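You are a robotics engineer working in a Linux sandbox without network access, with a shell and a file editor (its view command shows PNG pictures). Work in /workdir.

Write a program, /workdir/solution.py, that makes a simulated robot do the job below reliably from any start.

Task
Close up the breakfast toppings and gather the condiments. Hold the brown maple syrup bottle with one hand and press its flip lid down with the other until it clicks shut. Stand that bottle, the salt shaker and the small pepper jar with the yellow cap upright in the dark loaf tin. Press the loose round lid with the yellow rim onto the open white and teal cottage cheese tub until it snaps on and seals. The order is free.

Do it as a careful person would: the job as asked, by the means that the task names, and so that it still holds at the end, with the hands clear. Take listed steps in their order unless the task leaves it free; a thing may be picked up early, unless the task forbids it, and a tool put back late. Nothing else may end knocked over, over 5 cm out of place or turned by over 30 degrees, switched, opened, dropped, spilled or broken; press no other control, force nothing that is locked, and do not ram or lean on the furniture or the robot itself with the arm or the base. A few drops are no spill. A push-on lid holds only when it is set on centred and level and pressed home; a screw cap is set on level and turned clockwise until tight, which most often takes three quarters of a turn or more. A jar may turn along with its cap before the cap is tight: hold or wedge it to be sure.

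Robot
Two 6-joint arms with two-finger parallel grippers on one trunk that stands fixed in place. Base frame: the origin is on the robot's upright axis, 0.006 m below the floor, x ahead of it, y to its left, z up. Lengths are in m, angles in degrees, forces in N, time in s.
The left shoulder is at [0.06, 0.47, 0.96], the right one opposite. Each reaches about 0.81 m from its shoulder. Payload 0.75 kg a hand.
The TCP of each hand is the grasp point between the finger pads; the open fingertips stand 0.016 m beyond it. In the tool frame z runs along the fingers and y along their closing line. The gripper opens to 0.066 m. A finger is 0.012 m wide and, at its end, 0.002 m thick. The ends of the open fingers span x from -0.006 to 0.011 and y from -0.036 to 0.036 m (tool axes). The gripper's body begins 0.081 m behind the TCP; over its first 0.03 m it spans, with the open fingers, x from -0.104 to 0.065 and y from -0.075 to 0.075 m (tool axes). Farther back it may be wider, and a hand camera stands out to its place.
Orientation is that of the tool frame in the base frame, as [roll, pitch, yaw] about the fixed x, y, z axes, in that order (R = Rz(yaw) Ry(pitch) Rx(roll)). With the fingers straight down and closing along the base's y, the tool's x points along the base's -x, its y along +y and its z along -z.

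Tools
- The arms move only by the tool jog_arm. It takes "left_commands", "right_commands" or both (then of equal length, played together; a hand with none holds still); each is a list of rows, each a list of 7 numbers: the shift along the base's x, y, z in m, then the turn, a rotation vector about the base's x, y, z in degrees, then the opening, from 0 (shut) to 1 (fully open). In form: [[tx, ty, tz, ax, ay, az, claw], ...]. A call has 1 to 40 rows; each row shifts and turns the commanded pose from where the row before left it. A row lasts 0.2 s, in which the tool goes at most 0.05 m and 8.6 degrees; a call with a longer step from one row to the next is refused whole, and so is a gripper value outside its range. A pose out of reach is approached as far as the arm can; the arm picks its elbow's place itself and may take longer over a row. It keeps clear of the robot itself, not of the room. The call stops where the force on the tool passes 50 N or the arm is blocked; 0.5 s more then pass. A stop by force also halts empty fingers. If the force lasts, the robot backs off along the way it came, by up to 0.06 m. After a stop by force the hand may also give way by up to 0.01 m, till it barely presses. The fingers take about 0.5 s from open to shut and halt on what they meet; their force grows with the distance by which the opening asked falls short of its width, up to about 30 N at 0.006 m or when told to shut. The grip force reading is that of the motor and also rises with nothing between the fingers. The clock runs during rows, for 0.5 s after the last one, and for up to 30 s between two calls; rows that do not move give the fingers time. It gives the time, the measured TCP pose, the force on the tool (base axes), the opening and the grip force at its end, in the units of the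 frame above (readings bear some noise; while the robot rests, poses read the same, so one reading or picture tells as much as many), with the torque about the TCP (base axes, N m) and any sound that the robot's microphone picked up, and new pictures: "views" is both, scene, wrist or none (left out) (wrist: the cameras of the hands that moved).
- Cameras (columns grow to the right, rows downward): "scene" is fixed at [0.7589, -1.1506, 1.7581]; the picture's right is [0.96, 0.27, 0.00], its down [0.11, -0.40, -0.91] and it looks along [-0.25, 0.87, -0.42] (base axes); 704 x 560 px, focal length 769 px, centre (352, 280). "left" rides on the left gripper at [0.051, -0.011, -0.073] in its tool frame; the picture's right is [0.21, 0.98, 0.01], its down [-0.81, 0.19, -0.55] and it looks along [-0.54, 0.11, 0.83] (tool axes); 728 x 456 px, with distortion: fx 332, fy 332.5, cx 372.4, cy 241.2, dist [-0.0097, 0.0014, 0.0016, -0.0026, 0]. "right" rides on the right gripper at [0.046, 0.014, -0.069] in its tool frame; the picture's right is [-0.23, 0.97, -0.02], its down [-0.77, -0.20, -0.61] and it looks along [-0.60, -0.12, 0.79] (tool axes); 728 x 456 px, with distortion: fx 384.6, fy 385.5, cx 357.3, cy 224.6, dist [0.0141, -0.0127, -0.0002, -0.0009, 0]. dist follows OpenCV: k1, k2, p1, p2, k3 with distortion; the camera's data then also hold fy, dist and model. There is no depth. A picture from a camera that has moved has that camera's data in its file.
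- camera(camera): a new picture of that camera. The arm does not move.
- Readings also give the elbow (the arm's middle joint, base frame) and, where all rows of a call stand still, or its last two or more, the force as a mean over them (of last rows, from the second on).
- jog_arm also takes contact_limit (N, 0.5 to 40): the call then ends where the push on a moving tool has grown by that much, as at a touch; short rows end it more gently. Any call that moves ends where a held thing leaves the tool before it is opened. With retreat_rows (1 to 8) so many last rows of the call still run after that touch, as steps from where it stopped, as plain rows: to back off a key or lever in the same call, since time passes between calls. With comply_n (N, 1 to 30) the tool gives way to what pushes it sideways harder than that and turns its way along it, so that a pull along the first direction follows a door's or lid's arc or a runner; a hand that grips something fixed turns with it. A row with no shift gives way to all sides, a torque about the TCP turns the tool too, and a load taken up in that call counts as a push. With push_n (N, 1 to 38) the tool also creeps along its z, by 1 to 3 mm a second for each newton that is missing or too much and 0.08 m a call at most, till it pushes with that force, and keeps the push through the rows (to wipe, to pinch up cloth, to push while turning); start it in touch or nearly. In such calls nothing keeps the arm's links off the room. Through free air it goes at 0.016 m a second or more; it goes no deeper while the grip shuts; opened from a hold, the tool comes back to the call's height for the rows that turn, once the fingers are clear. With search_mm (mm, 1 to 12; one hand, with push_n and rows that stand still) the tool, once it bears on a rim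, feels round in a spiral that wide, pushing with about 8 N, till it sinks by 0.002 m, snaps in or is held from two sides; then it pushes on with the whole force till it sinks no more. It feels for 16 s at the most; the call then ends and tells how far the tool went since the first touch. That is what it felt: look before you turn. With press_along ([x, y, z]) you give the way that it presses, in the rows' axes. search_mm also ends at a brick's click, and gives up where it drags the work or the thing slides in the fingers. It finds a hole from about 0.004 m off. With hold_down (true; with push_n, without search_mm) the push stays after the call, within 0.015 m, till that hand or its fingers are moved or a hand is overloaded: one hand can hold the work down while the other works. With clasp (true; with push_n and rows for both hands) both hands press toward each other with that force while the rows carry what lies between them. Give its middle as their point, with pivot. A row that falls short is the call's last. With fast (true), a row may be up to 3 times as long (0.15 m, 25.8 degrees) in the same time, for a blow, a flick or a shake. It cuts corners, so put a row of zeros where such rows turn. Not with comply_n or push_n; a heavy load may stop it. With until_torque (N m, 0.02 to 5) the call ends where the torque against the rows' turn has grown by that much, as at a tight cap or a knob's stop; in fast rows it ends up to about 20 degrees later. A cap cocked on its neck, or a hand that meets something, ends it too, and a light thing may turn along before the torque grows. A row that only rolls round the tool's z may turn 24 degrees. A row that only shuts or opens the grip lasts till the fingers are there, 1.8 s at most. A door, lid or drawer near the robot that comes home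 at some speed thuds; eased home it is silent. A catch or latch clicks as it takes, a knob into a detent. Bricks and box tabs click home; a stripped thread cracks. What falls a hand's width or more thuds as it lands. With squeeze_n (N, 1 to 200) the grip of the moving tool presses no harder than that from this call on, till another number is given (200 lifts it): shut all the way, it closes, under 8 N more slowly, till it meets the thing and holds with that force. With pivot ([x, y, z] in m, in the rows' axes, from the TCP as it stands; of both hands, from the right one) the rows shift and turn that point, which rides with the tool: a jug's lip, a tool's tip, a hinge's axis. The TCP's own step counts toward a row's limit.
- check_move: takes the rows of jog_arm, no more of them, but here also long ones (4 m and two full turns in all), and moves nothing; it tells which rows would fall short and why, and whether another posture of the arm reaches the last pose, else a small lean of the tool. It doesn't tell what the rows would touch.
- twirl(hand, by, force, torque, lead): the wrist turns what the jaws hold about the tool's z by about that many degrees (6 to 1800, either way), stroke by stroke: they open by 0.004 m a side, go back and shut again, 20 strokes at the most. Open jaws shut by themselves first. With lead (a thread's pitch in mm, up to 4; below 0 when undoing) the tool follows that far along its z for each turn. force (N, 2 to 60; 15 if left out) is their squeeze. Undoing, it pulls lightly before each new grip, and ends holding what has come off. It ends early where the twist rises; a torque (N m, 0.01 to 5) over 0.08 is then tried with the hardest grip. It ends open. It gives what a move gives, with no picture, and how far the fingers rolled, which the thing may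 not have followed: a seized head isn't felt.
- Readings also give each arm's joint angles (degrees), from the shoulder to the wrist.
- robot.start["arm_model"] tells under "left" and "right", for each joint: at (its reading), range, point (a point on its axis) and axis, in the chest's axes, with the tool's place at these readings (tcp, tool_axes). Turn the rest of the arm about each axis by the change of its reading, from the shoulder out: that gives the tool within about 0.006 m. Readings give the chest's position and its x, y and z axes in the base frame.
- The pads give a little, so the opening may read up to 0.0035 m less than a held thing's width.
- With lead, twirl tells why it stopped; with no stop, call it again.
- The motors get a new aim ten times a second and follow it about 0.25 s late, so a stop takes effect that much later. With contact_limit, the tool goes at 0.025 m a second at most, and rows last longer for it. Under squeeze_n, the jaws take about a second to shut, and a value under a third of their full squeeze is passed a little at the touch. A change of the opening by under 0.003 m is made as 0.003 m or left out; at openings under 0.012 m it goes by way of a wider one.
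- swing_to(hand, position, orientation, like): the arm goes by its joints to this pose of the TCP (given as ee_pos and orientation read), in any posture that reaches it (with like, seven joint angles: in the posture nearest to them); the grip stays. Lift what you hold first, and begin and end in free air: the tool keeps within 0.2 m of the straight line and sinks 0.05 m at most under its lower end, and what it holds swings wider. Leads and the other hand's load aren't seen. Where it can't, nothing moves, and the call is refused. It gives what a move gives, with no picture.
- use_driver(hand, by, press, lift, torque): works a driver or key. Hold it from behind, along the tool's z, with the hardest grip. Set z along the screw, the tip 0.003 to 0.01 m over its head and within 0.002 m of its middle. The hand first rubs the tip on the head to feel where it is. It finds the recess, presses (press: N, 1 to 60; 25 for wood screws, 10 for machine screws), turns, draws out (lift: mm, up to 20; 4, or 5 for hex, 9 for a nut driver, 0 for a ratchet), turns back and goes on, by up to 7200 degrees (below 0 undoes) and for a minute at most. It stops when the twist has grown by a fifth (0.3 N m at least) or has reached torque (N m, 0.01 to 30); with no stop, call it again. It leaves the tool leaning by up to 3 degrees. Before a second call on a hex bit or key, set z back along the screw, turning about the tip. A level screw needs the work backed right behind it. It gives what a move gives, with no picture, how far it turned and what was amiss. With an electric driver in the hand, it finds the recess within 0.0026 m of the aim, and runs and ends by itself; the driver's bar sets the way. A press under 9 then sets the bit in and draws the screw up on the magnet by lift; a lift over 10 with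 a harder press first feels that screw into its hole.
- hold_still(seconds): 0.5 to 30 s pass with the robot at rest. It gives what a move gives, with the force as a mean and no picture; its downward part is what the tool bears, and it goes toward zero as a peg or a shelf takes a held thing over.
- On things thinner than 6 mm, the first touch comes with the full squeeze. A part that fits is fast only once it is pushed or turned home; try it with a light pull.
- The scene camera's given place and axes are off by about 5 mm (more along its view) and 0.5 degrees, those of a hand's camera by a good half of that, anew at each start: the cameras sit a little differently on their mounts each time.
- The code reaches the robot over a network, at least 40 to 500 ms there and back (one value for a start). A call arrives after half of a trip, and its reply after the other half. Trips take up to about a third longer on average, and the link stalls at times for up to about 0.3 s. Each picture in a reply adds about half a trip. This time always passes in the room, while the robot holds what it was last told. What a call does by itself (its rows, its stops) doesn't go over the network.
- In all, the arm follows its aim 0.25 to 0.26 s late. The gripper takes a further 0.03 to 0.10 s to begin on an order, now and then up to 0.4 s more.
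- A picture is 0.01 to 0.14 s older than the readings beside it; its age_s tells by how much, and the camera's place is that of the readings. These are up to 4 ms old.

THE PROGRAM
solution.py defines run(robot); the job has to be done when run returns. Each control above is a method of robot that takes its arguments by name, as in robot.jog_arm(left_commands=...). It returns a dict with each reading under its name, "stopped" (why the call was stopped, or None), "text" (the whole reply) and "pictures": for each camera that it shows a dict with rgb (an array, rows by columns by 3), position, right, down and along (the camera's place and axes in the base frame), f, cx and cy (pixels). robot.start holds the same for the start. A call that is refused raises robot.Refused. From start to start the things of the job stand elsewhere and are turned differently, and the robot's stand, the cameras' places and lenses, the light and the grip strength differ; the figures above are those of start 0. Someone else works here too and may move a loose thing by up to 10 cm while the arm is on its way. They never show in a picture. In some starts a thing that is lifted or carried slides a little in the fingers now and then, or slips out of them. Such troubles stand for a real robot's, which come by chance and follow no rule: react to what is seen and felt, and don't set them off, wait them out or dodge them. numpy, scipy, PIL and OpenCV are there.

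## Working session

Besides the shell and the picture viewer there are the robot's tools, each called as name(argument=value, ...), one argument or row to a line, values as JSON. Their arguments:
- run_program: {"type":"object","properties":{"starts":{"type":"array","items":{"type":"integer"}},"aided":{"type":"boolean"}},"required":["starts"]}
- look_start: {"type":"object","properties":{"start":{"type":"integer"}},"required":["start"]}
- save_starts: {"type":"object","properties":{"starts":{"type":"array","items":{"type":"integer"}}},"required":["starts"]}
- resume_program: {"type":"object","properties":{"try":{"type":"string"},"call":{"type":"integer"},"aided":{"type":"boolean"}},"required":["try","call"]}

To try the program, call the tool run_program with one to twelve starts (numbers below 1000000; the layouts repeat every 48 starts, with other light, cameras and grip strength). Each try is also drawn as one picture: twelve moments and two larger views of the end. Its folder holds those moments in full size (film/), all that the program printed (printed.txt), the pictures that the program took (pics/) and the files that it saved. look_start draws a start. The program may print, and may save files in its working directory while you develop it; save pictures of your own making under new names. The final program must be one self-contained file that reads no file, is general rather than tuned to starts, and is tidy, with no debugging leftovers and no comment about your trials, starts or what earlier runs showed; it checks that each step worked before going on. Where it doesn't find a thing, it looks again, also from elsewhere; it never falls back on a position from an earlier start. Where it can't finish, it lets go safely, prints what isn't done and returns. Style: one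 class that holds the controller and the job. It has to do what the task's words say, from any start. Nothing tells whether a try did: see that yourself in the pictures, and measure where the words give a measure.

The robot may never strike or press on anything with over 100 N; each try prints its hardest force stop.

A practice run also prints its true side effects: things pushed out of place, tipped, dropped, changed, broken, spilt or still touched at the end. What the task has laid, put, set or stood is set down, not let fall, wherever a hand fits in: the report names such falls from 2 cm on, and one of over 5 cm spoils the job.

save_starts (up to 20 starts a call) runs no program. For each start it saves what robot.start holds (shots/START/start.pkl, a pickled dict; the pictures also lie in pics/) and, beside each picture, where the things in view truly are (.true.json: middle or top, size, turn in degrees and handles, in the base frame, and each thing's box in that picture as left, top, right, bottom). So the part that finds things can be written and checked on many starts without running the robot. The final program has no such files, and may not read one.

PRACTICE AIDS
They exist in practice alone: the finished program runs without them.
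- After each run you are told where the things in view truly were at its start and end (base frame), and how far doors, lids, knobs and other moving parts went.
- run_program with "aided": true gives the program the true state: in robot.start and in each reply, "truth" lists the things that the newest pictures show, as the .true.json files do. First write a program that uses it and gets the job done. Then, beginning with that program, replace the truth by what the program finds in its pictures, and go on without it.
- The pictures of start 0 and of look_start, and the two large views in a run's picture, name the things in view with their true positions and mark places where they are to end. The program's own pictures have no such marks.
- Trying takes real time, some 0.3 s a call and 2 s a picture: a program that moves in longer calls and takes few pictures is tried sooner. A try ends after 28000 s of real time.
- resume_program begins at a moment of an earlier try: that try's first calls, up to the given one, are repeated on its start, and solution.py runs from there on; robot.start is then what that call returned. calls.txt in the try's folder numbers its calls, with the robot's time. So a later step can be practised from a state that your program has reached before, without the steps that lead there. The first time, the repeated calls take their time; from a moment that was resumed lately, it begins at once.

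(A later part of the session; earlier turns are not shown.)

```bash
cd /workdir/dev && wc -l parts/*.py && cat parts/80_lid.py
```

```text
   186 parts/00_head.py
   109 parts/10_motion.py
    40 parts/15_body.py
   188 parts/20_calib.py
    94 parts/30_map.py
   278 parts/40_things.py
   314 parts/50_plan.py
   274 parts/60_carry.py
    97 parts/70_flap.py
   354 parts/80_lid.py
   108 parts/90_job.py
  2042 total
#CONSTANTS

# The lid is too wide for the fingers. It is brought to stand out over an edge, and is pinched there with
# the lower finger BITE deep under it.
OVERHANG, BITE = {"counter": 0.024, "platform": 0.03}, 0.018

# The fingers' opening for shoving the lid. It can wedge between them, so they keep room to open further.
FORK = 0.059

# The opening towards which a finger presses against the clasped lid.
CLASP = 0.02
#FUNCTIONS

def lid_radius(lid):
    return lid.size[0] * SIZES["lid"][0]


def fork_reach(lid, roll):
    """How far behind the lid's middle the spread fingertips are when they touch its rim."""
    return np.sqrt(lid_radius(lid)**2 - FORK**2 / 4) + 0.0048 + 0.0025 * np.cos(roll)


def shoving_steps(contact, back, way, axes, opening):
    """Steps that set the fingertips down on the side `back` of a point and lead them some way beyond it."""
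    start, end = contact + 0.012 * back, contact - way * back
    return [(tip - FINGERTIP * axes[:, 2], axes, opening)
            for tip in (start + 0.07 * UP, start + 0.02 * UP, *np.linspace(start, end, 4) + 0.002 * UP)]


def sliding_steps(lid, back, way, lean, roll):
    contact = lid.position + fork_reach(lid, roll) * back
    return shoving_steps(contact, back, way, tool_axes(bearing(back), lean, roll), FORK)


def clasping_steps(lid, fork, yaw):
    """Steps for both hands: the `fork` spreads its fingers behind the lid, on the side `yaw`, and the
    other hand brings its lower fingertip up against it."""
    back, axes = heading(yaw), tool_axes(yaw, 40 * DEG, 90 * DEG * SIDE[fork])
    contact = lid.position - lid_radius(lid) * back + OPENING / 2 * np.sign(axes[2, 1]) * axes[:, 1]
    return {fork: sliding_steps(lid, back, 0.002, -18 * DEG, 0.0),
            OTHER[fork]: shoving_steps(contact, -back, 0.001, axes, OPENING)}


def lower_tip_step(tip, axes, opening):
    """The tool's position, axes and opening that put the lower fingertip at a point."""
    return tip - FINGERTIP * axes[:, 2] + opening / 2 * np.sign(axes[2, 1]) * axes[:, 1], axes, opening


def tilt_step(lid, far_edge, yaw, lean, roll, tilt, slack):
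    """The step that has the lid's near edge between the fingers while it is tilted about its far edge."""
    radius, _, height = lid.size[0] * np.array(SIZES["lid"])
    axes, slant = tool_axes(yaw, lean * DEG, roll), (90 - lean - tilt) * DEG
    edge = far_edge + 2 * radius * (np.sin(tilt * DEG) * UP - np.cos(tilt * DEG) * heading(yaw))
    return lower_tip_step(edge + BITE * axes[:, 2], axes, min((height + BITE * np.sin(slant)) / np.cos(slant) + slack, OPENING))


def pinch_steps(lid, yaw, lean, roll):
    """Steps that reach under the lid's overhanging edge, tilt it up and pinch it."""
    far_edge = lid.position + lid_radius(lid) * heading(yaw)
    position, axes, opening = tilt_step(lid, far_edge - 0.005 * heading(yaw), yaw, lean, roll, 0, 0.012)
    steps = [(position - back * axes[:, 2], axes, opening) for back in (0.06, 0.03, 0)]
    return steps + [tilt_step(lid, far_edge, yaw, min(lean + tilt / 2, 45), roll, tilt, -0.002)
                    for tilt in (0, 10, 20, 30, 40, 45)]


def laying_steps(lid, tub, yaw, roll):
    """Steps that hook the lid over the tub's far rim, lower it and draw the finger out from under it."""
    radius, ahead, top = lid_radius(lid), heading(yaw), tub_top(tub)
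    far_edge = top + (radius + 0.004) * ahead - 0.005 * UP
    steps = [tilt_step(lid, far_edge + shift, yaw, 70, roll, tilt, slack) for shift, tilt, slack in (
        (0.04 * UP, 30, 0), (0, 30, 0), (-0.003 * ahead, 24, 0.002), (-0.003 * ahead, 16, 0.004), (-0.002 * ahead, 10, 0.008))]
    return steps + [lower_tip_step(top + (inset - radius) * ahead + rise * UP, tool_axes(yaw, lean * DEG, roll), 0.09 - lean / 1000)
                    for lean, inset, rise in ((64, 0.012, 0.005), (60, 0.003, 0.004), (52, -0.002, 0.003),
                                              (42, -0.006, 0.002), (38, -0.02, 0.002))]

#BODY

    # ---------------------------------------------------------------- the tub's lid

    def steps_cost(self, hand, steps, touch, scale=0.008):
        path = self.trace(hand, (step[:2] for step in steps))
        if path is None:
            return np.inf
        return strain(path).max() + self.crowding(hand, path, [step[2] for step in steps], touch=touch, scale=scale).max()

    def take_steps(self, hand, steps, tolerance=None):
        for position, axes, self.opening[hand] in steps:
            self.line(hand, position, axes, 0.008, tolerance)

    def cheapest(self, options, touch):
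        """The best of some options, each made of a cost of its own, a hand and its steps."""
        best = (np.inf, None, None)
        for cost, hand, steps in sorted(options, key=first):
            if cost < best[0]:
                best = min(best, (cost + self.steps_cost(hand, steps, touch), hand, steps), key=first)
        return best

    def touch_lid(self, spots, way):
        """Lead the shut fingertips to the lid and on by some way. A spot is a cost, a point and a side."""
        lid, options = self.things["lid"], []
        for (cost, point, side), hand, lean, turn, roll in product(spots, HANDS, range(0, 61, 10), (-30, 0, 30), (-90, 0, 90)):
            axes = tool_axes(bearing(point - SHOULDER[hand][0]) + turn * DEG, lean * DEG, roll * DEG)
            contact, balls = point + 0.04 * side - FINGERTIP * axes[:, 2], self.hand_balls(hand, 0)
            for _ in range(4):
                contact = contact - (distance_to(lid, contact + balls[:, :3] @ axes.T) - balls[:, 3]).min() * side
            above = (0.05 + OPENING / 2 * abs(axes[2, 1])) * UP
            stops = contact + np.array([0.012 * side + above, 0.012 * side, -way * side])
            cost += (lean / 35)**2 + abs(turn) / 200 + abs(roll) / 600 + (axes[:2, 2] @ side[:2] / 0.35)**4
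            options.append((cost, hand, [(stop, axes, 0.0) for stop in stops]))
        _, hand, steps = self.cheapest(options, ["lid", "tub"])
        steps = self.hover("lid", hand, steps)
        self.set_fingers(hand, 0)
        self.take_steps(hand, steps[:1], 0.002)
        self.take_steps(hand, steps[1:], None if side[2] else 0.003)
        return hand

    def hover(self, name, hand, steps):
        """Go to the first of some steps on a thing, and give the others as they fit it from there."""
        require(hand, f"the {name} is out of reach")
        thing = self.things[name]
        self.park(OTHER[hand])
        self.opening[hand] = 0 if self.load[hand] else OPENING
        self.go(hand, self.trace(hand, [steps[0][:2]])[0])
        shift = self.confirm(name, hand).position - thing.position
        return [(position + shift, axes, opening) for position, axes, opening in steps[1:]]

    def plan_slide(self, lid, shift):
        back, way = -unit(shift), np.linalg.norm(shift)
        options = [((lean / 45)**2, hand, sliding_steps(lid, back, way, lean * DEG, roll))
                   for hand, lean, roll in product(HANDS, range(-30, 41, 10), (0, np.pi))]
        return self.cheapest(options, ["counter", "lid"])

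    def sliding_cost(self, lid, shift):
        points = skin(lid) + np.linspace(0.15, 1, 8)[:, None, None] * shift
        gap = min(distance_to(other, points).min() for other in self.things.values() if other.name != "lid")
        cost = squeeze(gap) + 3 * (on_map(self.clutter_gaps[0.04], points) < 0).any()
        return 2 + cost + self.plan_slide(lid, shift)[0] if cost < 6 else np.inf

    def touch_down(self, hand, steps):
        self.take_steps(hand, steps[:1], 0.003)
        self.take_steps(hand, steps[1:2])
        self.push(hand, 1, rest=6)

    def slide_lid(self, goal):
        """Shove the lid over the counter with both fingertips."""
        shift = goal.position - self.things["lid"].position
        _, hand, steps = self.plan_slide(self.things["lid"], shift)
        steps = self.hover("lid", hand, steps)
        self.touch_down(hand, steps)
        self.push(hand, 1, steps[-1][0] - 0.004 * unit(shift))
        self.push(hand, 1, steps[-1][0] - 0.002 * unit(shift))
        self.set_fingers(hand, OPENING)
        self.line(hand, self.pose(hand)[0] + 0.05 * UP - 0.018 * unit(shift))
        self.things["lid"] = goal
        self.locate("lid", hand)

    def plan_laying(self, lid, hand, roll):
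        options = (laying_steps(lid, self.things["tub"], yaw * DEG, roll) for yaw in range(-120, 121, 10))
        return min(((self.steps_cost(hand, steps, ["tub"]), steps) for steps in options), key=first)

    def edge_spots(self, lid):
        """Where at the counter's edge the lid lies or can be slid to, with the costs of that."""
        excess = self.edge + lid_radius(lid) - lid.position @ self.inward - OVERHANG["counter"]
        ready = -0.005 < excess < 0.012
        spots = [(0, lid)] if ready else []
        for aside in 0.03 * np.arange(-7, 8):
            if aside or not ready:
                shift = excess * self.inward + aside * np.cross(UP, self.inward)
                spots.append((6 * abs(aside) + self.sliding_cost(lid, shift), moved(lid, shift)))
        return spots

    def plan_pinch(self, lid):
        """By which hand, where at an edge and how the lid is best pinched."""
        if not self.over_counter(lid.position):
            top, yaw, spots = "platform", np.pi, [(0, lid)]
        else:
            top, yaw, spots = "counter", bearing(self.inward), self.edge_spots(lid)
        best = (np.inf, None, None, None)
        with self.supposing("lid", None):
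            for hand, roll in product(HANDS, (-90 * DEG, 90 * DEG)):
                laying = self.plan_laying(lid, hand, -roll if lid.upturned else roll)[0]
                for (cost, spot), turn, lean in product(spots, (0, -15, 15), (45, 38, 31, 25)):
                    cost += laying + abs(turn) / 30 + ((45 - lean) / 12)**2
                    if cost < best[0]:
                        stance = (yaw + turn * DEG, lean, roll)
                        cost += self.steps_cost(hand, pinch_steps(spot, *stance), [top])
                        best = min(best, (cost, hand, spot, stance), key=first)
        return best

    def clasp_cost(self, lid):
        """The cost of both hands clasping the lid at a place, and the best bearing for it."""
        fork, touch = nearer_hand(self.things["tub"].position), ["counter", "platform", "lid"]
        touch += ["tub"] if lid.position[2] > self.counter + 0.07 else []
        options = []
        for swing in range(30, 101, 10):
            yaw = bearing(SHOULDER[fork][0] - lid.position) - SIDE[fork] * swing * DEG
            costs = (self.steps_cost(hand, steps[::2], touch) for hand, steps in clasping_steps(lid, fork, yaw).items())
            options.append(((swing / 60 - 1)**2 + sum(costs), yaw))
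        return min(options)

    def plan_clasp(self, lid):
        """Where the lid is to lie for both hands to reach it, and from which bearing they do."""
        best = (*self.clasp_cost(lid), lid)
        for way, angle in product((0.04, 0.08, 0.12, 0.17, 0.23, 0.3), range(0, 360, 15)):
            shift = way * heading(angle * DEG)
            if 10 * way + 2 < best[0] and self.over_counter(lid.position + shift, 0.05):
                cost, yaw = self.clasp_cost(moved(lid, shift))
                if 10 * way + cost < best[0]:
                    cost += 10 * way + self.sliding_cost(lid, shift)
                    best = min(best, (cost, yaw, moved(lid, shift)), key=first)
        return best

    def plan_unclasp(self, lid):
        """Where the clasped lid is to go: on the tub, or else to the platform's edge to be pinched there."""
        goal = changed(lid, position=tub_top(self.things["tub"]) - 0.004 * UP)
        best = (*self.clasp_cost(goal), goal)
        for y in np.linspace(-0.12, 0.12, 7):
            x = PLATFORM_FRONT + OVERHANG["platform"] - lid_radius(lid)
            goal = changed(lid, position=np.array([x, y, PLATFORM_TOP]))
            cost, yaw = self.clasp_cost(goal)
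            best = min(best, (3 + cost + self.plan_pinch(goal)[0], yaw, goal), key=first)
        return best

    def clasped_at(self, fork):
        """Where the lid is against the spread fingertips, and on which side they are."""
        position, axes = self.pose(fork)
        yaw = bearing(np.cross(axes[:, 1], UP))
        return position + FINGERTIP * axes[:, 2] - fork_reach(self.things["lid"], 0.0) * heading(yaw) - 0.001 * UP, yaw

    def step_clasp(self, fork, holds, goal, yaw):
        """Move the clasped lid a little. `holds` are the hands' poses round it.

        Their distance is left as the pushing finger has made it: a harder clasp would buckle the soft arms.
        """
        pusher, (centre, old_yaw) = OTHER[fork], self.clasped_at(fork)
        position, axes = self.pose(pusher)
        give = np.array([(position - centre) @ heading(old_yaw) - holds[pusher][0][0], 0,
                         (self.reading[pusher + "_width"] - OPENING) / 2 * abs(axes[2, 1])])
        paths = {hand: self.straight_path(hand, self.posture(hand), goal + rot_z(yaw) @ (place + give * (hand == pusher)),
                                          rot_z(yaw) @ stance, step=1) for hand, (place, stance) in holds.items()}
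        require(all(paths.values()), "the clasp is out of reach")
        self.follow(paths, rest=1)
        require(not self.reading["stopped"], "the clasp was stopped")
        require(self.reading[pusher + "_width"] > CLASP + 0.006, "the lid slipped out of the clasp")
        self.things["lid"] = changed(self.things["lid"], position=goal)

    def lead_clasp(self, fork, holds, corners):
        """Lead the clasped lid round some corners, each a place, a bearing and the length of the steps to it."""
        for goal, yaw, step in corners:
            here, there = np.r_[self.clasped_at(fork)], np.r_[goal, yaw]
            for stage in np.linspace(here, there, 2 + int(np.linalg.norm((there - here) * [1, 1, 1, 0.15]) / step))[1:]:
                self.step_clasp(fork, holds, stage[:3], stage[3])

    def clasp_lid(self, yaw, goal, goal_yaw):
        """Clasp the lid lightly between the fingertips of both hands and set it down level at its goal."""
        fork = nearer_hand(self.things["tub"].position)
        for hand, steps in clasping_steps(self.things["lid"], fork, yaw).items():
            self.opening[hand] = OPENING
            self.go(hand, self.trace(hand, [steps[0][:2]])[0])
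        for hand, steps in clasping_steps(self.confirm("lid", fork), fork, yaw).items():
            self.touch_down(hand, steps[1:])
            self.push(hand, 1, steps[-1][0])
        start, back = self.clasped_at(fork)[0], rot_z(-yaw)
        holds = {hand: (back @ (self.pose(hand)[0] - start), back @ self.pose(hand)[1]) for hand in HANDS}
        lead, height = partial(self.lead_clasp, fork, holds), goal.position[2] + 0.028
        lifted, above = (np.r_[start[:2], height], yaw, 0.012), (np.r_[goal.position[:2], height], goal_yaw, 0.01)

        def bring():
            for corners in ([(start + 0.01 * UP, yaw, 0.003), lifted, above], [(goal.position, goal_yaw, 0.004)]):
                lead(corners)
                require(not self.notice(self.take_pictures([fork], scene=True)), "something was moved")

        self.set_fingers(OTHER[fork], CLASP, rest=12, squeeze_n=2.5)
        arrived = self.attempt(bring)
        if not arrived:
            here, here_yaw = self.clasped_at(fork)
            self.attempt(lead, [(np.r_[here[:2], height], here_yaw, 0.008), lifted, (start, yaw, 0.008)])
        self.heard = ""
        self.opening = dict.fromkeys(HANDS, OPENING)
        self.follow(dict.fromkeys(HANDS, []), rest=3, squeeze_n=200)
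        for hand, side in ((OTHER[fork], -0.03), (fork, 0.03)):
            self.line(hand, self.pose(hand)[0] + side * heading(self.clasped_at(fork)[1]) + 0.01 * UP, step=0.006)
        require(arrived, "the clasped lid did not get to its goal")
        self.things["lid"] = goal
        self.locate("lid")

    def lay_lid(self):
        """Bring the lid a stage nearer to lying on the tub, with one hand where there is room for that."""
        lid = self.things["lid"]
        cost, hand, spot, stance = self.plan_pinch(lid)
        lay = partial(self.pinch_lid, hand, stance)
        if cost > 7 and not lid.upturned and self.over_counter(lid.position):
            (taking, yaw, start), (leaving, goal_yaw, goal) = self.plan_clasp(lid), self.plan_unclasp(lid)
            if taking + leaving < 2 * cost - 4:
                cost, spot, lay = max(taking, leaving), start, partial(self.clasp_lid, yaw, goal, goal_yaw)
        require(cost < 20, "there is no room to take the lid")
        if spot is lid:
            lay()
        else:
            self.slide_lid(spot)

    def pinch_lid(self, hand, stance):
        """Pinch the lid where it overhangs the edge, and lay it on the tub."""
        steps = self.hover("lid", hand, pinch_steps(self.things["lid"], *stance))
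        self.take_steps(hand, steps[:2], 0.0015)
        self.take_steps(hand, steps[2:])
        require(self.set_fingers(hand, 0) > 0.002, "the fingers missed the lid")
        lid = self.things.pop("lid")
        radius, upper = lid_radius(lid), np.sign(self.pose(hand)[1][2, 1]) * (-1 if lid.upturned else 1)
        self.load[hand] = changed(lid, axes=rotation([-upper * 80 * DEG, 0, 0]), position=np.array([0, -0.012 * upper, radius - 0.006]))
        self.put_back = partial(self.lower_lid, hand, -stance[2] if lid.upturned else stance[2])
        self.rise(hand, 0.03)
        self.put_back()

    def lower_lid(self, hand, roll):
        """Carry the pinched lid to the tub and let it down on the rim."""
        lid = self.load[hand]
        steps = self.hover("tub", hand, self.plan_laying(lid, hand, roll)[1])
        self.take_steps(hand, [(*steps[0][:2], 0.0)], 0.0015)
        self.confirm("tub", hand)
        self.load[hand], self.heard = None, ""
        self.things["lid"] = changed(lid, position=tub_top(self.things["tub"]) - 0.004 * UP, axes=np.eye(3), upturned=False)
        self.take_steps(hand, steps[1:], 0.002)

    def inspect_lid(self):
        """Measure how the lid lies on the tub, which may have been dragged a little."""
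        lid = self.things["lid"]
        views = self.look_at(lid.position, 0.2, 3)
        lid = self.search_near(lid, views, 0.03)
        lid = self.refine(lid, [view for view in views if view.camera in HANDS], [0.003] * 3, (0.08, 0.08, 0), np.geomspace(0.004, 0.0007, 16))
        require(lid.fit > 0.7 * lid.usual, "the lid is not on the tub")
        self.things["lid"] = lid
        tub = self.fit_resting(self.things["tub"], views)
        if tub.fit > 0.65 * tub.usual:
            self.things["tub"] = tub
        return lid

    def seal_tub(self):
        """Nudge the lid until it has dropped over the rim, press it home, and see that it is level."""
        lid, tub = self.inspect_lid(), self.things["tub"]
        if tilt(lid) > 2.5 * DEG:
            radius, low_side = lid_radius(lid), bearing(lid.axes[:, 2])
            spots = []
            for swing in np.arange(-75, 76, 25) * DEG:
                side = heading(low_side + swing)
                spots.append((2 * swing**2, lid.position + radius * side - (radius * side @ lid.axes[:, 2] + 0.002) * UP, side))
            hand = self.touch_lid(spots, np.clip((lid.position - tub.position) @ heading(low_side), 0.003, 0.008) + 0.002)
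            position = self.pose(hand)[0]
            self.line(hand, position + 0.012 * heading(bearing(position - lid.position)))
            self.rise(hand, 0.04)
        elif "snap" in self.heard:
            self.placed.add("lid")
        else:
            require(self.press(self.touch_lid([(0, middle(lid), UP)], 0.003), "snap"), "the lid did not snap on")
```

```bash
cd /workdir/dev && cat parts/90_job.py && cat dry.py && cat exp.py && cat final.sh devsol.sh
```

```text
#CONSTANTS

TASKS = {"salt": "stand the salt shaker in the tin", "jar": "stand the pepper jar in the tin",
         "bottle": "shut the syrup bottle and stand it in the tin", "lid": "seal the tub with its lid"}
#INIT
        self.placed = set()
#BODY

    # ---------------------------------------------------------------- the job

    def take_stock(self):
        """Calibrate the arms and find the counter and all things, looking again where that is needed."""
        self.views = [self.make_view(*item) for item in self.robot.start["pictures"].items()]
        self.raise_hands()
        self.survey(0)
        if abs(bearing(self.inward)) > 15 * DEG:
            self.survey(bearing(self.inward))
        self.find_things()
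        for turn in (20, -20):
            if min(map(fit_of, self.things.values())) < 0.3:
                self.survey(0.5 * bearing(self.inward) + turn * DEG)
                self.find_things()
        for name, thing in self.things.items():
            require(thing.fit > 0.25, f"the {name} is not to be seen")
        self.map_obstacles()
        for hand in HANDS:
            if sum(a.camera == b.camera == hand for a, b, _, _ in self.ties) < 6:
                foot = np.r_[SHOULDER[hand][0][:2], self.counter]
                self.views += self.look_at(foot + (self.edge + 0.1 - foot @ self.inward) * self.inward, 0.3, 7, hand)
                self.calibrate_anew()
                self.things = {name: self.fit_resting(changed(thing, position=np.r_[thing.position[:2], self.counter]), self.views)
                               for name, thing in self.things.items()}

    def attempt(self, step, *arguments):
        """Take a step, and tell whether it went through."""
        try:
            step(*arguments)
        except (RuntimeError, self.robot.Refused) as trouble:
            print("Trouble:", trouble)
            return False
        return True

    def let_go(self, hand):
        """Get a hand empty and clear after a step has gone wrong."""
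        self.relax(hand)
        for _ in range(2):
            if self.load[hand] and self.put_back and self.set_fingers(hand, 0) > 0.002:
                self.attempt(self.put_back)
        if self.load[hand]:
            thing = carried(self.load[hand], self.pose(hand))
            drop = (skin(thing)[:, 2].min() - self.support(thing.name, middle(thing))) * UP
            if self.set_fingers(hand, 0) > 0.002:
                path = self.straight_path(hand, self.posture(hand), self.pose(hand)[0] - drop, step=0.005)
                self.follow({hand: path or []}, contact_limit=30)
            self.things[thing.name] = changed(thing, axes=rotation(righting(thing.axes[:, 2])) @ thing.axes,
                                              position=np.r_[middle(thing)[:2], self.support(thing.name, middle(thing))])
            self.load[hand] = None
        near = self.crowding(hand, [self.posture(hand)], self.opening[hand])[0] > 1
        if (near or self.opening[hand] == 0) and self.reading[hand + "_width"] > 0.002:
            self.release(hand, 0.05)
        elif near:
            position, axes = self.pose(hand)
            self.line(hand, position - 0.05 * axes[:, 2], step=0.01)

    def next_step(self, name):
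        """What brings a thing nearer to where the job wants it; None when it is there."""
        thing = self.things[name]
        if name == "lid":
            return None if name in self.placed else self.seal_tub if thing.position[2] > self.counter + 0.07 else self.lay_lid
        if tilt(thing) > 0.2:
            return partial(self.stand_up, name)
        if thing.flap:
            return self.shut_bottle
        return None if name in self.placed and self.in_tin(thing) else partial(self.carry, name, self.slots(name))

    def work_on(self, name):
        troubles = 0
        for _ in range(24):
            step = partial(self.locate, max(self.doubts)) if self.doubts else self.next_step(name)
            if step is None or troubles == 4:
                return
            if not self.attempt(step):
                troubles += 1
                self.doubts.add(name)
                for hand in sorted(HANDS, key=lambda hand: self.reading[hand + "_width"]):
                    self.attempt(self.let_go, hand)

    def review(self):
        """Look into the tin once more, and doubt what does not stand there as it was put."""
        views = self.look_at(middle(self.things["tin"]), 0.28, 3)
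        self.notice(views)
        for name in GRIPS:
            if name in self.placed and not self.convincing(self.fit_resting(self.things[name], views)):
                self.doubts.add(name)

    def do(self):
        undone = list(TASKS)
        if self.attempt(self.take_stock):
            for _ in range(3):
                for name in undone:
                    self.work_on(name)
                self.attempt(self.review)
                undone = [name for name in TASKS if name in self.doubts or self.next_step(name)]
                if not undone:
                    break
            for hand in HANDS:
                self.attempt(self.park, hand)
        print("Not done: " + "; ".join(TASKS[name] for name in undone) if undone else "All done.")
"offline: dry run of the whole plan on recorded surveys"
import os
os.environ['OMP_NUM_THREADS']=os.environ['OPENBLAS_NUM_THREADS']='1'
from off import *
import off
class Stop(BaseException): pass
class D(Job):
    def posture(s,h): return s.q[h].copy()
    def follow(s,paths,rest=0,sag=None,**o):
        for h,p in paths.items():
            if len(p): s.q[h]=np.array(p[-1])
            s.reading[h+'_width']=max(s.opening[h],s.w if s.w else 0)
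        return True
    w=0
    def grasp(s,g):
        s.w=g.width; super().grasp(g); s.w=0
    def confirm(s,n,h): return s.things[n]
    def check_load(s,h): pass
    def take_pictures(s,*a,**k): return [0]
    def locate(s,n,h=None):
        s.doubts.discard(n); t=s.things[n]
        if len(s.look_at(middle(t),.24,2,h))<2: s.out.append('FEWVIEWS')
        s.things[n]=moved(t,np.r_[s.random.normal(size=2)*.002,0])
    def review(s): s.look_at(middle(s.things['tin']),.28,3)
    def press(s,h,sound): s.heard+=sound; return super().press(h,sound)
    def pinch_lid(s,*a): s.w=.006; super().pinch_lid(*a); s.w=0
    def inspect_lid(s):
        l=s.things['lid']; s.look_at(l.position,.2,3); s.n+=1
        if s.n==1: s.things['lid']=moved(l,0,rotation(.08*heading(s.random.uniform(0,6.3))))
        else: s.things['lid']=changed(l,axes=np.eye(3))
        return s.things['lid']
    def go(s,h,goal):
        mv=s.move
        def m(h,route,**k):
            c=s.crowding(h,np.array(route),max(s.opening[h],s.reading[h+'_width']),s.load[h],other=s.balls(OTHER[h]),scale=.012)
            if c[1:-2].max(initial=0)>max(4.1,c[0],c[-1]): s.out.append(f'go!{c.max():.1f}')
            mv(h,route,**k)
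        s.move=m
        try: super().go(h,goal)
        finally: del s.move
    def plan_carry(s,n,g):
        r=super().plan_carry(n,g); t=r[2].thing; tin=s.things['tin']
        s.out.append(f"{n[0]}{r[1].hand[0]}{r[0]:.1f}"+(f"@{(t.position-tin.position)@tin.axes[:,0]*1e3:.0f}" if s.in_tin(t) else 'P' if t.position[0]<.18 else 'S')); return r
    def shut_bottle(s):
        c=s.plan_shutting(s.things['bottle'])[0]; super().shut_bottle()
        if not s.things['bottle'].flap: s.out.append(f'shut{c:.1f}')
    def plan_pinch(s,l):
        r=super().plan_pinch(l)
        if l is s.things['lid']: s.out.append(f'pinch{r[0]:.1f}')
        return r
    def slide_lid(s,g): s.out.append('slide%.0f'%(1e3*np.linalg.norm(g.position-s.things['lid'].position))); super().slide_lid(g)
    def clasp_lid(s,*a): s.out.append('CLASP'+('P' if a[1].position[0]<.2 else '')); super().clasp_lid(*a)
    def attempt(s,step,*a):
        try: step(*a)
        except RuntimeError as e:
            s.out.append(f'TROUBLE({getattr(step,"func",step).__name__}: {e})'); raise Stop
        return True
def surveys():
    d={}
    for p in sorted(glob.glob('/workdir/runs/*/dev.txt')):
        n,k=p.split('/')[-2].split('_start'); t=open(p).read()
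        if int(n)>=34 and 'FOUND salt' in t and os.path.exists(p.replace('dev.txt','log.pkl')):
            d[int(k)%48]=(p[:-7],int(t.split('FOUND salt')[1].split('STATE at call ')[1].split()[0]))
    return dict(sorted(d.items()))
def start(k,seed=0):
    d,c=surveys()[k]; L=pickle.load(open(d+'log.pkl','rb')); j=D(SimpleNamespace(start=L[0]))
    vars(j).update(pickle.load(open(f'{d}s{c}.pkl','rb'))); j.reading=L[c]
    for t in j.things.values(): vars(t).setdefault('upturned',False)
    j.q={h:Job.posture(j,h) for h in HANDS}; j.out=[]; j.n=0; j.take_stock=lambda:None
    j.random=np.random.default_rng(seed); return j
def dry(j):
    import io,contextlib
    t=time.time()
    try:
        with contextlib.redirect_stdout(io.StringIO()) as f: j.do()
        if 'All' not in f.getvalue(): j.out.append(f.getvalue())
    except Stop: pass
    return ' '.join(j.out)+f' {time.time()-t:.0f}s'
if __name__=='__main__':
    for k in [int(a) for a in sys.argv[1:]] or surveys(): print(k,dry(start(k)),flush=True)
from rec import *
from job import *
K={'tub':'dairy tub','lid':'tublid','bottle':'maple flavor bottle','jar':'spice jar','salt':'salt shaker','tin':'loaf tin'}
def sg(g): return f'{g.hand[0]} h{g.height} l{g.lean/DEG:.0f} r{g.roll/DEG:.0f} c{getattr(g,"cost",0):.1f} q{(g.path[1]/DEG).round()}'
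def st(t): return f'{t.name} {t.position} yaw{bearing(t.axes[:,0])/DEG:.0f} tilt{np.arccos(min(1,t.axes[2,2]))/DEG:.1f} fit{t.fit:.2f}/{getattr(t,"usual",0):.2f} s{t.sight:.1f}'
N=[]; WATCH=True
class Quit(BaseException): pass
class X(Job):
    def plan_carry(s,n,goals):
        r=super().plan_carry(n,goals); log('PLAN',n,round(r[0],1),sg(r[1]),'->',sg(r[2]),r[2].thing.position); return r
    def confirm(s,n,h):
        p=s.things[n].position; r=super().confirm(n,h); log('CONFIRM',st(r),'shift',((r.position-p)*1e3).round(1)); return r
    def notice(s,v):
        r=super().notice(v)
        for n in s.doubts if r else (): log('NOTICED',st(s.things[n]))
        return r
    def locate(s,n,*a):
        p=s.things[n].position; r=super().locate(n,*a); log('LOCATED',st(s.things[n]),'shift',((s.things[n].position-p)*1e3).round(1)); return r
    def take_stock(s):
        super().take_stock(); log('counter',s.counter,'edge',s.edge,s.inward,{h:sum(a.camera==b.camera==h for a,b,_,_ in s.ties) for h in HANDS})
        for n,t in s.things.items(): log('FOUND',st(t),t.size,((t.position-s.robot.truth[K[n]]['centre'])[:2]*1e3).round() if K[n] in s.robot.truth else '',round(t.flap/DEG))
    def plan_pinch(s,lid):
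        r=super().plan_pinch(lid)
        if lid is s.things['lid']: log('PINCHPLAN',round(r[0],1),r[1],r[2] and r[2].position,r[3] and np.array(r[3])/[DEG,1,DEG])
        return r
    def plan_clasp(s,lid):
        r=super().plan_clasp(lid); log('CLASPPLAN',round(r[0],1),r[2].position-lid.position,round(r[1]/DEG)); return r
    def plan_unclasp(s,lid):
        r=super().plan_unclasp(lid); log('CLASPPLAN to',round(r[0],1),r[2].position,round(r[1]/DEG)); return r
    def step_clasp(s,lid,*a):
        super().step_clasp(lid,*a)
        t=s.robot.truth['tublid']; c,y=s.clasped_at(lid); F=[np.array(s.reading[h+'_contact_force']) for h in HANDS]
        log('CLASPED z',round(a[1][2],3),'true',((np.array(t['centre'])-[0,0,.0045]-a[1])*1e3).round(),'tilt',t.get('tilt'),'w',s.reading[OTHER[lid]+'_width'],s.reading[OTHER[lid]+'_grasp_force'])
    def inspect_lid(s):
        r=super().inspect_lid(); log('INSPECT',st(s.things['lid']),st(s.things['tub']),'rel',((s.things['lid'].position-s.things['tub'].position)*1e3).round(1)); return r
    def check_load(s,h):
        a=s.load[h]; super().check_load(h); b=s.load[h]; t=s.robot.truth[K[a.name]]; c=carried(b,s.pose(h))
        log('LOAD',a.name,'same' if a is b else f'SLID {((b.position-a.position)*1e3).round(1)} {(turn_between(a.axes,b.axes)/DEG).round(1)} fit {b.fit:.2f}','vs true',((c.position+c.axes[:,2]*c.size[2]*SIZES[c.name][2]/2-t['centre'])*1e3).round(1),round(tilt(c)/DEG),t.get('tilt'))
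    def plan_righting(s,t):
        r=super().plan_righting(t); log('RIGHTING',round(r[0],1),sg(r[1]),r[2][-1].position); return r
    def attempt(s,step,*a):
        f=getattr(step,'func',step).__name__
        if f not in('let_go','park','take_stock','set_down','lower_lid','lead_clasp','confirm'): dump(s)
        log('STEP',f,[x for x in getattr(step,'args',a) if isinstance(x,str)])
        def w():
            try: step(*a)
            except Exception as e:
                log('TROUBLE',repr(e)); N.append(1)
                if len(N)>3 or 'no room' in str(e): raise Quit
                raise
        return super().attempt(w)
def begin(robot):
    r=Rec(robot)
    if robot.start['time_s']<1: return r,X(r),False
    j=X.__new__(X); j.robot=r; j.reading=robot.start; j.views=[]; j.ties=[]
    p=open('/workdir/dev/resume.txt').read().strip(); restore(j,p); r.L=r.L*(1+int(p.split('/s')[-1][:-4])); return r,j,True
def go_on(robot):
    r,j,resumed=begin(robot)
    if resumed:
        j.take_stock=lambda:None
        for k,v in dict(heard='',failed_grips=[],doubts=set(),put_back=None,placed={n for n in GRIPS if n in j.things and j.in_tin(j.things[n])}).items(): vars(j).setdefault(k,v)
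    try: j.do()
    except Quit: print('gave up (dev)')
    finally: dump(j); r.save()
cd /workdir/dev && python build.py && (cat job.py; printf '\n\ndef run(robot):\n    Job(robot).do()\n') > ../solution.py
cd /workdir/dev && python build.py && cp full.py ../solution.py
```

```bash
cd /workdir/dev && cat parts/00_head.py parts/10_motion.py parts/15_body.py
```

```text
"""Shut the syrup bottle and the cheese tub, and gather the condiments in the loaf tin.

The hand cameras first survey the counter. Its speckled top ties all pictures together, which
gives the counter's height and the errors of the joints and cameras. Things are found by fitting
their outlines to the pictures, and every move is planned against what has been found.
"""
from contextlib import contextmanager
from functools import cache, partial
from itertools import combinations, permutations, product
from types import SimpleNamespace

import cv2
import numpy as np
from scipy import ndimage
from scipy.spatial.distance import cdist
from scipy.spatial.transform import Rotation

HANDS = ("left", "right")
OTHER = {"left": "right", "right": "left"}
SIDE = {"left": 1.0, "right": -1.0}
UP = np.array([0.0, 0.0, 1.0])
DEG = np.pi / 180

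# The arms. Joints run from the waist to the wrist's roll.
SHOULDER = {hand: (np.array([0.06, 0.47 * SIDE[hand], 0.96]), np.eye(3)) for hand in HANDS}
UPPER_ARM, FOREARM, HAND, ELBOW_SET = 0.30585, 0.3, 0.1997, 11.23 * DEG
JOINT_LOW = np.array([-150, -95, 22, -168, -99, -168]) * DEG
JOINT_HIGH = np.array([150, 65, 165, 168, 121, 168]) * DEG
JOINT_PLAY = np.array([0, 0.85, 0.36, 0, 0, 0]) * DEG
JOINT_SAG = np.array([0, -0.9, -0.3, 0, 0, 0]) * DEG
STRETCHED = 44 * DEG
OPENING, FINGERTIP = 0.066, 0.016

# Unknowns of the calibration with their expected sizes. Each arm has six joint offsets, the sag
# of three joints, the shift and tilt of its foot, and the shift and turn of its camera. The scene
# camera's shift and turn and the counter's height follow.
ARM_SPREAD = np.r_[np.array([1, 0.7, 1, 3, 3, 3, 0.3, 0.3, 0.2]) * DEG, [0.003] * 3, [0.3 * DEG] * 2,
                   [0.0025] * 3, [0.2 * DEG] * 3]
SPREAD = np.r_[ARM_SPREAD, ARM_SPREAD, [0.007] * 3, [0.5 * DEG] * 3, 0.1]
UNKNOWNS = {"left": slice(0, 20), "right": slice(20, 40), "scene": slice(40, 46)}
USUAL_COUNTER = 0.86
#CONSTANTS

def require(condition, trouble):
    if not condition:
        raise RuntimeError(trouble)


def first(option):
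    return option[0]


def unit(vector):
    vector = np.asarray(vector, float)
    return vector / np.linalg.norm(vector, axis=-1, keepdims=True)


def wrap(angle):
    return (angle + np.pi) % (2 * np.pi) - np.pi


def heading(angle):
    """Level unit vector(s) at an angle from the base's x axis."""
    return np.stack([np.cos(angle), np.sin(angle), np.zeros_like(angle)], -1)


def bearing(vector):
    return np.arctan2(vector[..., 1], vector[..., 0])


def rot_y(angle):
    c, s = np.cos(angle), np.sin(angle)
    return np.array([[c, 0, s], [0, 1.0, 0], [-s, 0, c]])


def rot_z(angle):
    c, s = np.cos(angle), np.sin(angle)
    return np.array([[c, -s, 0], [s, c, 0], [0, 0, 1.0]])


def rotation(vector):
    return cv2.Rodrigues(np.asarray(vector, float))[0]


def turn_between(start, end):
    return Rotation.from_matrix(end @ start.T).as_rotvec()


def righting(axis):
    """The shortest turn that sets an axis upright."""
    return np.cross(axis, UP) / np.sinc(np.arccos(min(axis[2], 1.0)) / np.pi)


def tool_axes(yaw, lean, roll=0.0):
    """Fingers down, leant forward towards the heading `yaw`, then rolled about themselves."""
    return rot_z(yaw) @ rot_y(np.pi - lean) @ rot_z(roll)


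def elbow(shoulder, q):
    return shoulder[0] + UPPER_ARM * shoulder[1] @ rot_z(q[0]) @ rot_y(q[1] + ELBOW_SET)[:, 2]


def forward(shoulder, q):
    """Position and axes of the tool at the joint angles q."""
    forearm = shoulder[1] @ rot_z(q[0]) @ rot_y(q[1] + q[2])
    axes = forearm @ rot_z(q[3]) @ rot_y(q[4]) @ rot_z(q[5])
    return elbow(shoulder, q) + FOREARM * forearm[:, 2] + HAND * axes[:, 2], axes


def jacobian(shoulder, q):
    """The shift and turn of the tool for a turn of each joint."""
    position, axes = forward(shoulder, q)
    moved = (forward(shoulder, q + step) for step in 1e-5 * np.eye(6))
    return np.array([np.r_[there - position, turn_between(axes, turned)] for there, turned in moved]).T / 1e-5


def inverse(shoulder, position, axes, bend=1):
    """Joint angles for a tool pose with the wrist bent to the side `bend`, or None."""
    wrist = (position - HAND * axes[:, 2] - shoulder[0]) @ shoulder[1]
    cosine = (wrist @ wrist - UPPER_ARM**2 - FOREARM**2) / (2 * UPPER_ARM * FOREARM)
    if abs(cosine) > 1:
        return None
    fold = np.arccos(cosine)
    lift = np.arctan2(np.hypot(*wrist[:2]), wrist[2]) - np.arctan2(
        FOREARM * np.sin(fold), UPPER_ARM + FOREARM * cosine)
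    m = (shoulder[1] @ rot_z(bearing(wrist)) @ rot_y(lift + fold)).T @ axes
    s = np.sign(bend)
    q = np.array([bearing(wrist), lift - ELBOW_SET, fold + ELBOW_SET,
                  np.arctan2(s * m[1, 2], s * m[0, 2]), s * np.arccos(min(m[2, 2], 1.0)),
                  np.arctan2(s * m[2, 1], -s * m[2, 0])])
    return q if (q > JOINT_LOW).all() and (q < JOINT_HIGH).all() else None


def project(view, points):
    """Pixels (column, row) of points of the base frame; far outside for what is out of sight."""
    local = (points - view.position) @ view.axes
    depth = np.maximum(local[..., 2], 1e-4)
    x, y = np.clip(local[..., 0] / depth, -1.7, 1.7), np.clip(local[..., 1] / depth, -1.2, 1.2)
    k1, k2, p1, p2, k3 = view.distortion
    r = x * x + y * y
    radial = 1 + r * (k1 + r * (k2 + r * k3))
    return np.stack([x * radial + 2 * p1 * x * y + p2 * (r + 2 * x * x),
                     y * radial + p1 * (r + 2 * y * y) + 2 * p2 * x * y],
                    -1) * view.lens.diagonal()[:2] + view.lens[:2, 2]


def rays(view, pixels):
    """Unit directions in the base frame along which pixels look."""
    pixels = np.asarray(pixels, float).reshape(-1, 1, 2)
    flat = cv2.undistortPoints(pixels, view.lens, view.distortion).reshape(-1, 2)
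    return unit(np.c_[flat, np.ones(len(flat))]) @ view.axes.T


def on_level(origin, directions, height):
    """Where rays meet a level plane."""
    return origin + directions * (height - origin[..., 2:]) / directions[..., 2:]


def level_grid(low, high, step, height):
    x, y = np.meshgrid(np.arange(low[0], high[0], step), np.arange(low[1], high[1], step),
                       indexing="ij")
    return np.stack([x, y, np.full_like(x, height)], -1)


def sample(image, pixels):
    """The image at a two-dimensional array of pixels; zero outside."""
    return cv2.remap(image, pixels.astype(np.float32), None, cv2.INTER_LINEAR)

#FUNCTIONS

class Job:
    """The controller of both arms and the job that they do."""

    def __init__(self, robot):
        self.robot = robot
        self.reading = robot.start
        self.heard = ""
        self.aim = {hand: self.joints(hand) for hand in HANDS}
        self.play = {hand: np.zeros(6) for hand in HANDS}
        self.crept = set()
        self.opening = {hand: min(robot.start[hand + "_width"], OPENING) for hand in HANDS}
        self.errors = np.zeros(len(SPREAD))
        self.shoulder = dict(SHOULDER)
        self.views = []
        self.ties = []
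#INIT

    # ---------------------------------------------------------------- moving the arms

    def joints(self, hand):
        """The joint angles as read, counted the same way for both arms."""
        q = np.delete(self.reading[hand + "_joint angles"], 2) * DEG
        q[[0, 3, 5]] *= -SIDE[hand]
        return q

    def posture(self, hand):
        """The true joint angles."""
        q = self.joints(hand)
        return q + self.joint_errors(hand, q)

    def pose(self, hand):
        return forward(self.shoulder[hand], self.posture(hand))

    def rows_for(self, hand, path, sag):
        """Rows that lead through true postures, allowing for the joints' sag and sticking."""
        last = self.posture(hand)
        sag = self.aim[hand] - self.joints(hand) - self.play[hand] if sag is None else sag
        rows = []
        for q in path:
            moving = np.abs(q - last) > 0.08 * DEG
            self.play[hand] = np.where(moving, np.sign(q - last) * JOINT_PLAY, self.play[hand])
            last = np.where(moving, q, last)
            aim = q - self.joint_errors(hand, q) + sag + self.play[hand]
            here, here_axes = forward(SHOULDER[hand], self.aim[hand])
            there, there_axes = forward(SHOULDER[hand], aim)
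            step = np.r_[there - here, turn_between(here_axes, there_axes) / DEG]
            parts = 1 + int(max(np.linalg.norm(step[:3]) / 0.049, np.linalg.norm(step[3:]) / 8.4))
            rows += [[*map(float, step / parts), float(self.opening[hand] / OPENING)]] * parts
            self.aim[hand] = aim
        return rows

    def follow(self, paths, rest=0, sag=None, **options):
        """Play paths of postures, one for each hand that moves. True if they ran to their end."""
        rows = {hand: self.rows_for(hand, path, sag) for hand, path in paths.items()}
        count = max(max(map(len, rows.values())) + rest, 1)
        for hand, own in rows.items():
            own += [[0.0] * 6 + [float(self.opening[hand] / OPENING)]] * (count - len(own))
        for done in range(0, count, 40):
            commands = {hand + "_commands": own[done:done + 40] for hand, own in rows.items()}
            self.reading = self.robot.jog_arm(**commands, **options)
            self.heard += self.reading["text"].partition("heard:")[2].partition("\n")[0]
            if self.reading["stopped"] or "out of reach" in self.reading["text"]:
                for hand in paths:
                    self.aim[hand], self.play[hand] = self.joints(hand), np.zeros(6)
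                return False
        return True

    def recover_aim(self, hand):
        """Estimate the arm's aim anew, if it has crept during a push."""
        if hand in self.crept:
            self.crept.remove(hand)
            self.aim[hand] = self.joints(hand) + JOINT_SAG + self.play[hand]

    def relax(self, hand):
        """Take back whatever push the arm exerts."""
        self.recover_aim(hand)
        self.play[hand] = np.zeros(6)
        self.follow({hand: [self.posture(hand)]}, sag=JOINT_SAG)

    def joint_path(self, hand, start, end, step=0.04):
        """Postures evenly spaced in the joints, at most `step` of tool travel apart."""
        poses = [forward(self.shoulder[hand], q) for q in np.linspace(start, end, 9)]
        travel = max(max(np.linalg.norm(b[0] - a[0]), 0.32 * np.linalg.norm(turn_between(a[1], b[1])))
                     for a, b in zip(poses, poses[1:]))
        return list(np.linspace(start, end, 2 + int(8 * travel / step))[1:])

    def straight_path(self, hand, start, position, axes=None, step=0.02):
        """Postures along a straight line of the tool, or None where the arm cannot follow it."""
        here, here_axes = forward(self.shoulder[hand], start)
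        turn = np.zeros(3) if axes is None else turn_between(here_axes, axes)
        count = 1 + int(max(np.linalg.norm(position - here), 0.2 * np.linalg.norm(turn)) / step)
        path = [start]
        for part in np.arange(1, count + 1) / count:
            q = inverse(self.shoulder[hand], here + part * (position - here), rotation(part * turn) @ here_axes, start[4])
            if q is None or np.abs(q - path[-1]).max() > 30 * DEG:
                return None
            path.append(q)
        return path[1:]

    def nudge(self, hand, position, axes, tolerance):
        """A step to a pose close by, sparing the big joints, which stick the most. Empty if the tool is there."""
        q, (here, here_axes), weights = self.posture(hand), self.pose(hand), np.repeat([1, 0.04], 3)
        miss = weights * np.r_[position - here, turn_between(here_axes, axes)]
        if np.linalg.norm(miss) < tolerance:
            return []
        slopes = weights[:, None] * jacobian(self.shoulder[hand], q)
        for used in ([0, 3, 4, 5], [0, 2, 3, 4, 5], [0, 1, 2, 3, 4, 5]):
            change = np.linalg.lstsq(slopes[:, used], miss, rcond=0.02)[0]
            if np.linalg.norm(miss - slopes[:, used] @ change) < 0.7 * tolerance:
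                break
        q[used] += change
        return [q]

    def settle(self, hand, goal, tolerance):
        position, axes = forward(self.shoulder[hand], goal)
        for _ in range(3):
            require(np.linalg.norm(position - self.pose(hand)[0]) < 0.01 + 5 * tolerance, "the hand is held back")
            path = self.nudge(hand, position, axes, tolerance)
            if path:
                self.move(hand, path, rest=2)

    def set_fingers(self, hand, opening, rest=3, **options):
        self.opening[hand] = float(np.clip(opening, 0, OPENING))
        self.follow({hand: []}, rest, **options)
        return self.reading[hand + "_width"]
#CONSTANTS

# The hand as balls (x, y, z, radius) in the tool frame. A finger is given by cross-sections: z, its
# span in x and its span in y from the pad outwards.
FINGER = np.array([
    (x, (inner + outer) / 2, z, (outer - inner) / 2 + 0.0008)
    for z, low, high, inner, outer in (
        (0.014, -0.004, 0.008, 0.0, 0.003), (0.008, -0.007, 0.010, 0.001, 0.006),
        (0.0, -0.011, 0.012, 0.002, 0.009), (-0.012, -0.017, 0.015, 0.003, 0.014),
        (-0.027, -0.025, 0.019, 0.004, 0.021), (-0.045, -0.034, 0.023, 0.004, 0.027),
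        (-0.064, -0.030, 0.018, 0.003, 0.024))
    for x in np.linspace(low + (outer - inner) / 2, high - (outer - inner) / 2, 3)])
PALM = np.array(
    [(x, y, -0.086, 0.017) for x in (-0.021, 0.008) for y in np.linspace(-0.064, 0.064, 6)]
    + [(x, y, z, 0.018) for x, z in ((-0.092, -0.111), (-0.066, -0.121)) for y in (-0.012, 0.012)]
    + [(-0.006, 0.0, z, 0.037) for z in (-0.122, -0.16, -0.2)])
HAND_BALLS = 2 * len(FINGER) + 1 + len(PALM)
#INIT
        self.mount = {}
        for hand in HANDS:
            position, axes = forward(SHOULDER[hand], self.joints(hand))
            self.mount[hand] = (robot.start["pictures"][hand]["position"] - position) @ axes
#BODY

    def hand_balls(self, hand, opening):
        """Both fingers, the camera and the palm, in the tool frame."""
        finger = FINGER + [0, opening / 2, 0, 0]
        camera = [*(self.mount[hand] + [0.005, 0, -0.008]), 0.015]
        return np.vstack([finger, finger * [1, -1, 1, 1], camera, PALM])

    def arm_balls(self, hand, q, opening):
        """The hand, the forearm, the upper arm and the arm's foot, in the base frame."""
        shoulder = self.shoulder[hand]
        position, axes = forward(shoulder, q)
        balls, bend = self.hand_balls(hand, opening), elbow(shoulder, q)
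        balls[:, :3] = position + balls[:, :3] @ axes.T
        parts = np.arange(1, 7)[:, None] / 6
        forearm = balls[-1] + parts * ([*bend, 0.045] - balls[-1])
        upper = forearm[-1] + parts * ([*shoulder[0], 0.06] - forearm[-1])
        return np.vstack([balls, forearm, upper, [*(shoulder[0] - 0.09 * UP), 0.085]])
```

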